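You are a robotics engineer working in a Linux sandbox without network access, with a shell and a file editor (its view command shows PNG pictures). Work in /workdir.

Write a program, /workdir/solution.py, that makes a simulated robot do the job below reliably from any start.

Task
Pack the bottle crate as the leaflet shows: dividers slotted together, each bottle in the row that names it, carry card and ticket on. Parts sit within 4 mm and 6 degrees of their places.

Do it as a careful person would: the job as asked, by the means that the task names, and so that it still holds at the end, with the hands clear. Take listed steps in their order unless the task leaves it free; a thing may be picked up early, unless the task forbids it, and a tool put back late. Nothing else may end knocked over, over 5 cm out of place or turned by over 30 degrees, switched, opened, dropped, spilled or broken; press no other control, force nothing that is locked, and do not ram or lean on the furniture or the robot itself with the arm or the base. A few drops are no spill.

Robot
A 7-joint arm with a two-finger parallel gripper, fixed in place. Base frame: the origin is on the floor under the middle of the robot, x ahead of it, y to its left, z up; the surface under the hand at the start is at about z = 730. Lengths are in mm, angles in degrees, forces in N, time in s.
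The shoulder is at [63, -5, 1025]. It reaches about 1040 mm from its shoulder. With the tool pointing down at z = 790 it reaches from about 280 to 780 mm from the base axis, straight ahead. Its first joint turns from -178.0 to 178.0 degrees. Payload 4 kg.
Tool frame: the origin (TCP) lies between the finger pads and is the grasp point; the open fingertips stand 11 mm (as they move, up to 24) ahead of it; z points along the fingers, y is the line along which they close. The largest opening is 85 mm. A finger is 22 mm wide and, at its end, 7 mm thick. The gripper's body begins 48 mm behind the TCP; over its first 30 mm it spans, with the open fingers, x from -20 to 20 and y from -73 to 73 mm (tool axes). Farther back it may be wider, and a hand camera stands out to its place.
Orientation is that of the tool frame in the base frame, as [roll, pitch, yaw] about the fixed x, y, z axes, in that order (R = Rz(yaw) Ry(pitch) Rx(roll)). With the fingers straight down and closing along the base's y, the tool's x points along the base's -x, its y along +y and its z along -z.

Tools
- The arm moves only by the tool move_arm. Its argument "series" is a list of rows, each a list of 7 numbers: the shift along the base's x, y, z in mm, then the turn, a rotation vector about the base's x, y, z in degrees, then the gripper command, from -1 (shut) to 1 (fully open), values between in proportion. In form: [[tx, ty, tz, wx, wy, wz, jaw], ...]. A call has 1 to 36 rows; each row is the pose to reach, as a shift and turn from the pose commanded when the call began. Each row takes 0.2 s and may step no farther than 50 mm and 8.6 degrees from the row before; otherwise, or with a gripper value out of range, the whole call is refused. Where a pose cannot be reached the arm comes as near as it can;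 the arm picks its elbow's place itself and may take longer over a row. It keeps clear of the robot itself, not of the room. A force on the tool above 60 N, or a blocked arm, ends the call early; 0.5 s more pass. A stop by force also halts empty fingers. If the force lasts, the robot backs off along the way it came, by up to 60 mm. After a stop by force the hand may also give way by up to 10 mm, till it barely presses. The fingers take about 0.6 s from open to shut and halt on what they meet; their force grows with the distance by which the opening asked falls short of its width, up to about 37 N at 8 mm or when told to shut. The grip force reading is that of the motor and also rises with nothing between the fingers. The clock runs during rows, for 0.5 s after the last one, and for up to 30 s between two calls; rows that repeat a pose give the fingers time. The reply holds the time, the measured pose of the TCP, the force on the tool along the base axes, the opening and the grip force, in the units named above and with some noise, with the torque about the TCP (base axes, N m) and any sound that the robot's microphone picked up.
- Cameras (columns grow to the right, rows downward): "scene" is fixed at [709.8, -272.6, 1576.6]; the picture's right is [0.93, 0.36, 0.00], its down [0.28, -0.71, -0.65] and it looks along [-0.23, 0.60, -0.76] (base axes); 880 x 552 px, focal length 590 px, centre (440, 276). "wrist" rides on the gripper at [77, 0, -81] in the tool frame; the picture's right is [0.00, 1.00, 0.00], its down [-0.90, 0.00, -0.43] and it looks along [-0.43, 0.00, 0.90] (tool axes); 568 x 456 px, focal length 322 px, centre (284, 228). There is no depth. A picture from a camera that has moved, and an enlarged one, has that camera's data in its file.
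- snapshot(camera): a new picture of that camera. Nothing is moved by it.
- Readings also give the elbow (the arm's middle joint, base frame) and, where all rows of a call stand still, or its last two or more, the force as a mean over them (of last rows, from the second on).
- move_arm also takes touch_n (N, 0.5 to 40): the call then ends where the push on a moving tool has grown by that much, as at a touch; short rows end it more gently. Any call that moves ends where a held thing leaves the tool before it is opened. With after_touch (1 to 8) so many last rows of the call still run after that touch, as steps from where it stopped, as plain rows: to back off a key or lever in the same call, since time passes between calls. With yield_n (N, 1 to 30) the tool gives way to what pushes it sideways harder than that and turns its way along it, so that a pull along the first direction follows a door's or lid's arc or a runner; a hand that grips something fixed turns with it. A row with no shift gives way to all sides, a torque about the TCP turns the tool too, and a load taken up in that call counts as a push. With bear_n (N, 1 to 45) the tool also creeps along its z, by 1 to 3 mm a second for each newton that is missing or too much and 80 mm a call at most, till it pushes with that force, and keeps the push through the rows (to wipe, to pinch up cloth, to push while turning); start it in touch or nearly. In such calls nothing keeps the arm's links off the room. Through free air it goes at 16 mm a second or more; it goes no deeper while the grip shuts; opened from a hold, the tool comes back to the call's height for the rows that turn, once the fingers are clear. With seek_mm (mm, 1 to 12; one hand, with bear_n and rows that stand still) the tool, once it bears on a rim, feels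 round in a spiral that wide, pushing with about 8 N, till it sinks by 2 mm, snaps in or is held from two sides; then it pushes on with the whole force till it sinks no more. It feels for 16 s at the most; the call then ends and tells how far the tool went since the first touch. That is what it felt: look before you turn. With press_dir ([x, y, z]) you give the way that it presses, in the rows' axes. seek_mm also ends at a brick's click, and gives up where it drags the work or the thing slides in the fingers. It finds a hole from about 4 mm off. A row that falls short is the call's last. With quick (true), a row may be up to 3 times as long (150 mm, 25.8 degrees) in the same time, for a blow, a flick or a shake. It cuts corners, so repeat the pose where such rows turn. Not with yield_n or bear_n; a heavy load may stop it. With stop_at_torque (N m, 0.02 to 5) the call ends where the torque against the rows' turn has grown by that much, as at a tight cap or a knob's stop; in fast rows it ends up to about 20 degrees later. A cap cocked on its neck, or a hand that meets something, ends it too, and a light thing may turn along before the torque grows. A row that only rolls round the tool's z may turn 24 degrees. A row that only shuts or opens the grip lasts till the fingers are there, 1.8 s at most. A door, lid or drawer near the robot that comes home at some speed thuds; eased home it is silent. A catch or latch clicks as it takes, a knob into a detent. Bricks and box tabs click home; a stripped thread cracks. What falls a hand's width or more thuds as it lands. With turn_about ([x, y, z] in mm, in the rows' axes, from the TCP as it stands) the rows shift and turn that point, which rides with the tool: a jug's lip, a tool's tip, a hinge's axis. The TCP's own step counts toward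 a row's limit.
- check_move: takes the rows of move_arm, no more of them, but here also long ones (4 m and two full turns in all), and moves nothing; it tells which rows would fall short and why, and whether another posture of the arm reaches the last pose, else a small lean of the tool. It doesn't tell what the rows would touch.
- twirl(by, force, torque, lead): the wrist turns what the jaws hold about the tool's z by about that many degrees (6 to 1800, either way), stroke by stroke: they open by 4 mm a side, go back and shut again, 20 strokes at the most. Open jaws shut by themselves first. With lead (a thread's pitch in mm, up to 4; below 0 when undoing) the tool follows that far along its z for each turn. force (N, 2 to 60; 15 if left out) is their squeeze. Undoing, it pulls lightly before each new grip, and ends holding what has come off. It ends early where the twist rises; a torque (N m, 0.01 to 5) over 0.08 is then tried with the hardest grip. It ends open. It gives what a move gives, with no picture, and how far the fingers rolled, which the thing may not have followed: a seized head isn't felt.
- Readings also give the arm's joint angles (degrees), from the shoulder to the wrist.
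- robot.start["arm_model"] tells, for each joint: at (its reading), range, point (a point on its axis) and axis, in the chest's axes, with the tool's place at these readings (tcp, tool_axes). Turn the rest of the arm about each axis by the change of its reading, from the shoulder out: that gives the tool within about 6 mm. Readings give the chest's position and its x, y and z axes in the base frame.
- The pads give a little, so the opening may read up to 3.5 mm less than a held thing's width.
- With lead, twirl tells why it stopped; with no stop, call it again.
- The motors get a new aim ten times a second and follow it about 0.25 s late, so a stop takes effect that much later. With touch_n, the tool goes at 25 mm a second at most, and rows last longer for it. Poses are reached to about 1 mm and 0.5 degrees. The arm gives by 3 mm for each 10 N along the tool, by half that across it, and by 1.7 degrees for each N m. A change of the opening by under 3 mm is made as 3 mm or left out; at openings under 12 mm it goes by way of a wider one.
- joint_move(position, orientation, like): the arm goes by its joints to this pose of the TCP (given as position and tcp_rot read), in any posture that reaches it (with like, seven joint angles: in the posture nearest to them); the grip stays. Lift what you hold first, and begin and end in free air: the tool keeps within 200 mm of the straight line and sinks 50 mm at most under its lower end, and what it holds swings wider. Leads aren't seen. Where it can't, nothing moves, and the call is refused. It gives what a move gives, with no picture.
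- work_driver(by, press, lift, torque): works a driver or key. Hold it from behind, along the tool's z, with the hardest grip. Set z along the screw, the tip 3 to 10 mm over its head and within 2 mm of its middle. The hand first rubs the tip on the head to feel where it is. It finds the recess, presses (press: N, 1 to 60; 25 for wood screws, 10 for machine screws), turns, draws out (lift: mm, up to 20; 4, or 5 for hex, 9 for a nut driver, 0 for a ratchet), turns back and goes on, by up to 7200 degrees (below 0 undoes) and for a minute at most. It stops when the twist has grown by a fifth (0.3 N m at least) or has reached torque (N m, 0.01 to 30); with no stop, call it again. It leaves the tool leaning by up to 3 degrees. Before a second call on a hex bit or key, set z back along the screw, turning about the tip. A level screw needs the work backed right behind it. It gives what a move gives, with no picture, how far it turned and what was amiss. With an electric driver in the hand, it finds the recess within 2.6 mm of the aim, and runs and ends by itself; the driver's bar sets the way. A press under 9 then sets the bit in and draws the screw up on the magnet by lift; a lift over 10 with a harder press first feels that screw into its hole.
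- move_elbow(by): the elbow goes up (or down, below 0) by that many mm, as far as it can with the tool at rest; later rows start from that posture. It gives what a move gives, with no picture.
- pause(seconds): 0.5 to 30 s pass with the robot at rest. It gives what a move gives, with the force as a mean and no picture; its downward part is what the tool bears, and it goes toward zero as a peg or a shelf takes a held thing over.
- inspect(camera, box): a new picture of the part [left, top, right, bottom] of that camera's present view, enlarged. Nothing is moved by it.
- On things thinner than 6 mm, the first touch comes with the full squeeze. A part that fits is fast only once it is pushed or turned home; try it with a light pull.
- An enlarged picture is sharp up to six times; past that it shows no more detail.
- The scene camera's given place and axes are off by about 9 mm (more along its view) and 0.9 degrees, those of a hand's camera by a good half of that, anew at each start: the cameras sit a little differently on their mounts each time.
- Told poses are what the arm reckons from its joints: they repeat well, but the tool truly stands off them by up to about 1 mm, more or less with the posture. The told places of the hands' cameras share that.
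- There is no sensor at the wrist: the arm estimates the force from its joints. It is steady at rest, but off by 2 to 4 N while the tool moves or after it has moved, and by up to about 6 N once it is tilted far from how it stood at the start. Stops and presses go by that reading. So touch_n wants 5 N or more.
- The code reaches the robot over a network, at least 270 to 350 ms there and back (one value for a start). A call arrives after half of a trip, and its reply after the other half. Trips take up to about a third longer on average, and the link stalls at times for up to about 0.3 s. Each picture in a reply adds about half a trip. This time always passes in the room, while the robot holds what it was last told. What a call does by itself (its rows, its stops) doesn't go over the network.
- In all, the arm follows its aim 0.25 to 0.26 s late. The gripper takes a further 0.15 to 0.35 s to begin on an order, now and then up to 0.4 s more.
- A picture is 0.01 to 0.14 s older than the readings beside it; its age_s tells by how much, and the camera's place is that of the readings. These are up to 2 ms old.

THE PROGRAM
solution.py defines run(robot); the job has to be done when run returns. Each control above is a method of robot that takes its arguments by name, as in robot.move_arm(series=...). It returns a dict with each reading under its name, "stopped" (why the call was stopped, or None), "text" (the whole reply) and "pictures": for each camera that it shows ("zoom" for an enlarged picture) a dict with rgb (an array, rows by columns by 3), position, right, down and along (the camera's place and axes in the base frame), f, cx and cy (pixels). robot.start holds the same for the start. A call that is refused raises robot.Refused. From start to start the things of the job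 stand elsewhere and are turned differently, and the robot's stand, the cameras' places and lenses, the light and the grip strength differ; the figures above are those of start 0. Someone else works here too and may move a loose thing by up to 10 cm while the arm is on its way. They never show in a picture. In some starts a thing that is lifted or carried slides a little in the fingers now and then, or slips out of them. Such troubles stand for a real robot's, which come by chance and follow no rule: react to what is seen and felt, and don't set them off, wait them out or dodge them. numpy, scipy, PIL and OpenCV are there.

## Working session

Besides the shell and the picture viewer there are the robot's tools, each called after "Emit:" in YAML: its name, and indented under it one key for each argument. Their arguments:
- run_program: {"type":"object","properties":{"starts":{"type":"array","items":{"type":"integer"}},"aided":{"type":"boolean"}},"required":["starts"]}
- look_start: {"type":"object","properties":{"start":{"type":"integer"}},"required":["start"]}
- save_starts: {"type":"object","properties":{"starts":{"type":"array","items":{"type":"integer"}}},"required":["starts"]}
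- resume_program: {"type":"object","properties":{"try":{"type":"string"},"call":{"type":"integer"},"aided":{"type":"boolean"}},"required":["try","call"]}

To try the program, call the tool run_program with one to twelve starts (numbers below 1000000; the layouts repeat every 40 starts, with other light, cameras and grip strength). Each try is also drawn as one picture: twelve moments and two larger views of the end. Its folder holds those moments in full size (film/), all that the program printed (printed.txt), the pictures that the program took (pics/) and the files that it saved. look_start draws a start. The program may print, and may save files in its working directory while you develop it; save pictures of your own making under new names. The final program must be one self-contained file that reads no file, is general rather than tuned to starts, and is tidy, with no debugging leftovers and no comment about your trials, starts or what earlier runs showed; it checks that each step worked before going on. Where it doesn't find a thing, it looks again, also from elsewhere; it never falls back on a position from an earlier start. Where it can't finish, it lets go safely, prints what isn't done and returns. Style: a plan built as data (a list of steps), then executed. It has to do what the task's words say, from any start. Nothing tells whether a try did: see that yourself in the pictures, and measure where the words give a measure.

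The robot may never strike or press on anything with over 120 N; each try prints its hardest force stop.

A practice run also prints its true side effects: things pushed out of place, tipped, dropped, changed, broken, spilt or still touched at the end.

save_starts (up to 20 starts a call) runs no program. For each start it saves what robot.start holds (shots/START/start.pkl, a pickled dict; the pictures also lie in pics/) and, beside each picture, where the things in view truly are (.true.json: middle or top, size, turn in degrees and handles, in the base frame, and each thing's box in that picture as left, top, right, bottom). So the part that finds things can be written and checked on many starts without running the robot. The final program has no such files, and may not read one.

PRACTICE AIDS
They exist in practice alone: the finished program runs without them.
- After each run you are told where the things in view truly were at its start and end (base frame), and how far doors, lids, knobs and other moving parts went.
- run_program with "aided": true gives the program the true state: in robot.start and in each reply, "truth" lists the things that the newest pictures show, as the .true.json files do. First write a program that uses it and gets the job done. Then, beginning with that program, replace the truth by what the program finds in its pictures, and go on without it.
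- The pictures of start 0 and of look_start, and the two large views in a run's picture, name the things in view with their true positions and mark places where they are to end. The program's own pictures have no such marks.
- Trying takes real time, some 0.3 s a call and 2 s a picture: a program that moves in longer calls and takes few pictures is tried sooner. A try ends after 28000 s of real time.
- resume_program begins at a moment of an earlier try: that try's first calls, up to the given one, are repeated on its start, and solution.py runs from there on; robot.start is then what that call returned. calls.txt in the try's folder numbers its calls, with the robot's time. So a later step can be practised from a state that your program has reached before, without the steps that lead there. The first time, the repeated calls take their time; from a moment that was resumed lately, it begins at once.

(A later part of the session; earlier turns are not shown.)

View /workdir/slips.png

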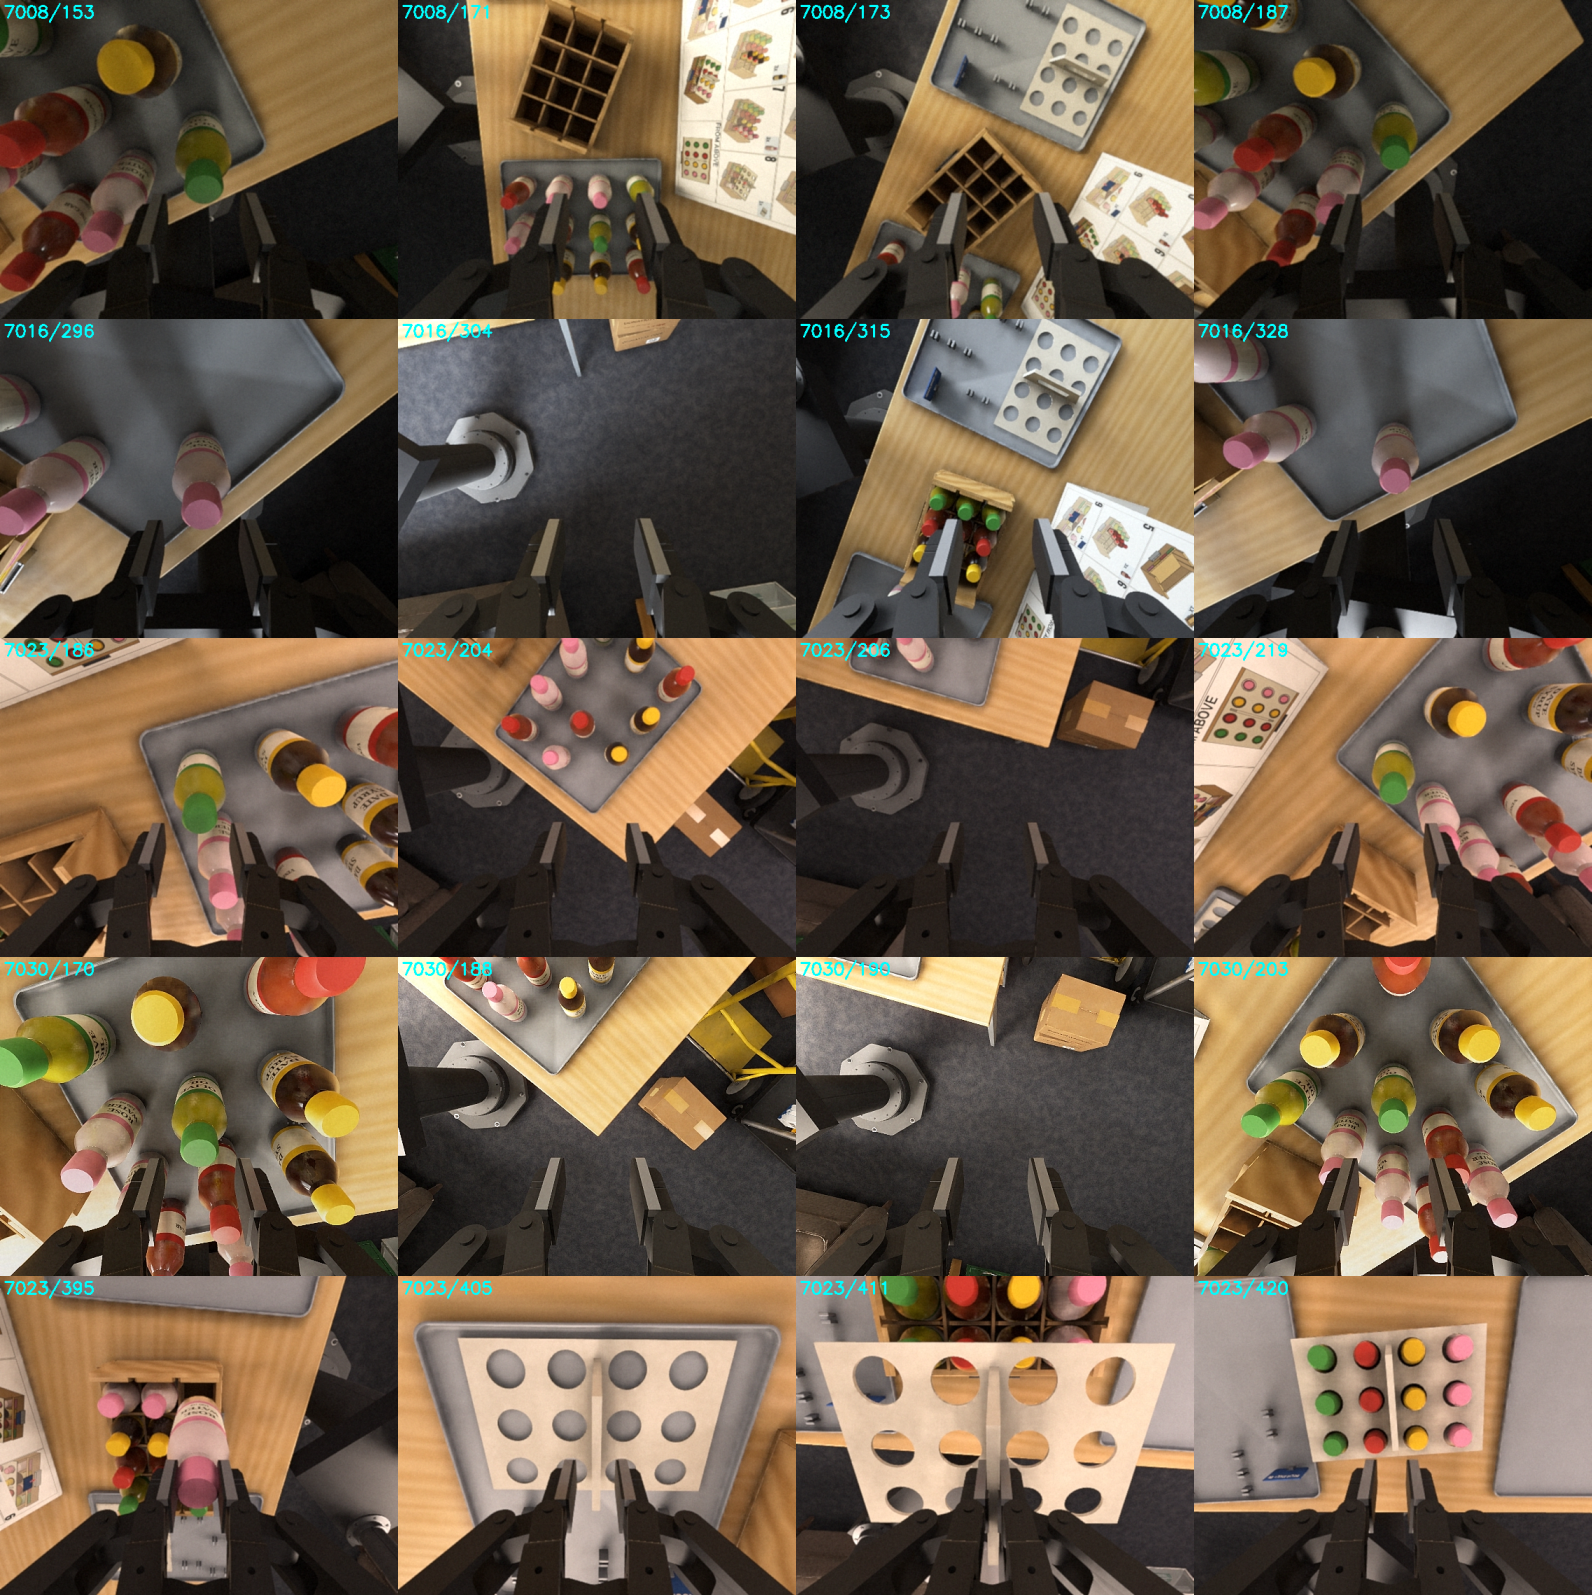

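```bash
cd /workdir; python - <<'E'
import cv2,numpy as np
def im(s,n):
    i=cv2.imread(f'runs/058_start{s}/pics/{n:03d}_wrist.png'); cv2.putText(i,f'{s}/{n}',(5,25),0,0.8,(255,255,0),2); return cv2.resize(i,None,fx=.7,fy=.7,interpolation=cv2.INTER_AREA)
cv2.imwrite('x.png',np.vstack([np.hstack([im(7023,n) for n in L]) for L in ((324,330,335,339),(341,347,353,355))]))
E
```

```text
(no output)
```

View /workdir/x.png

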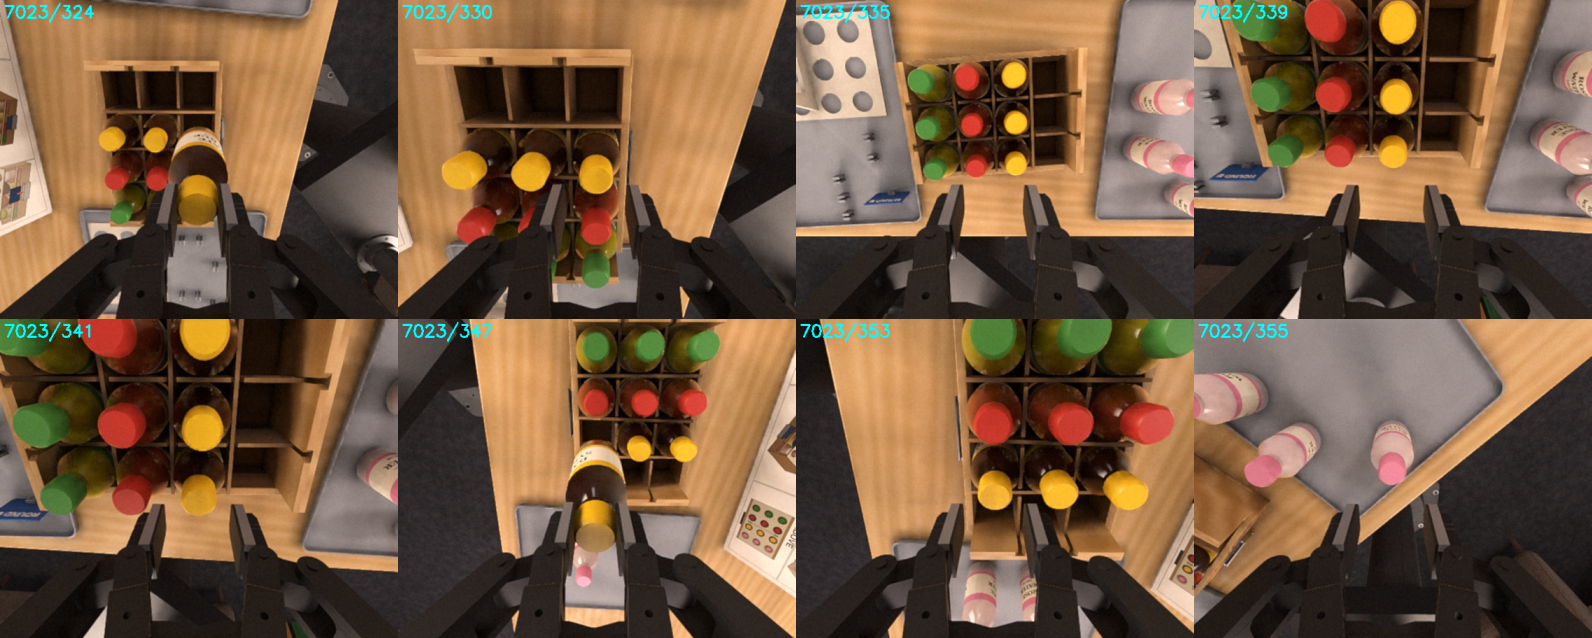

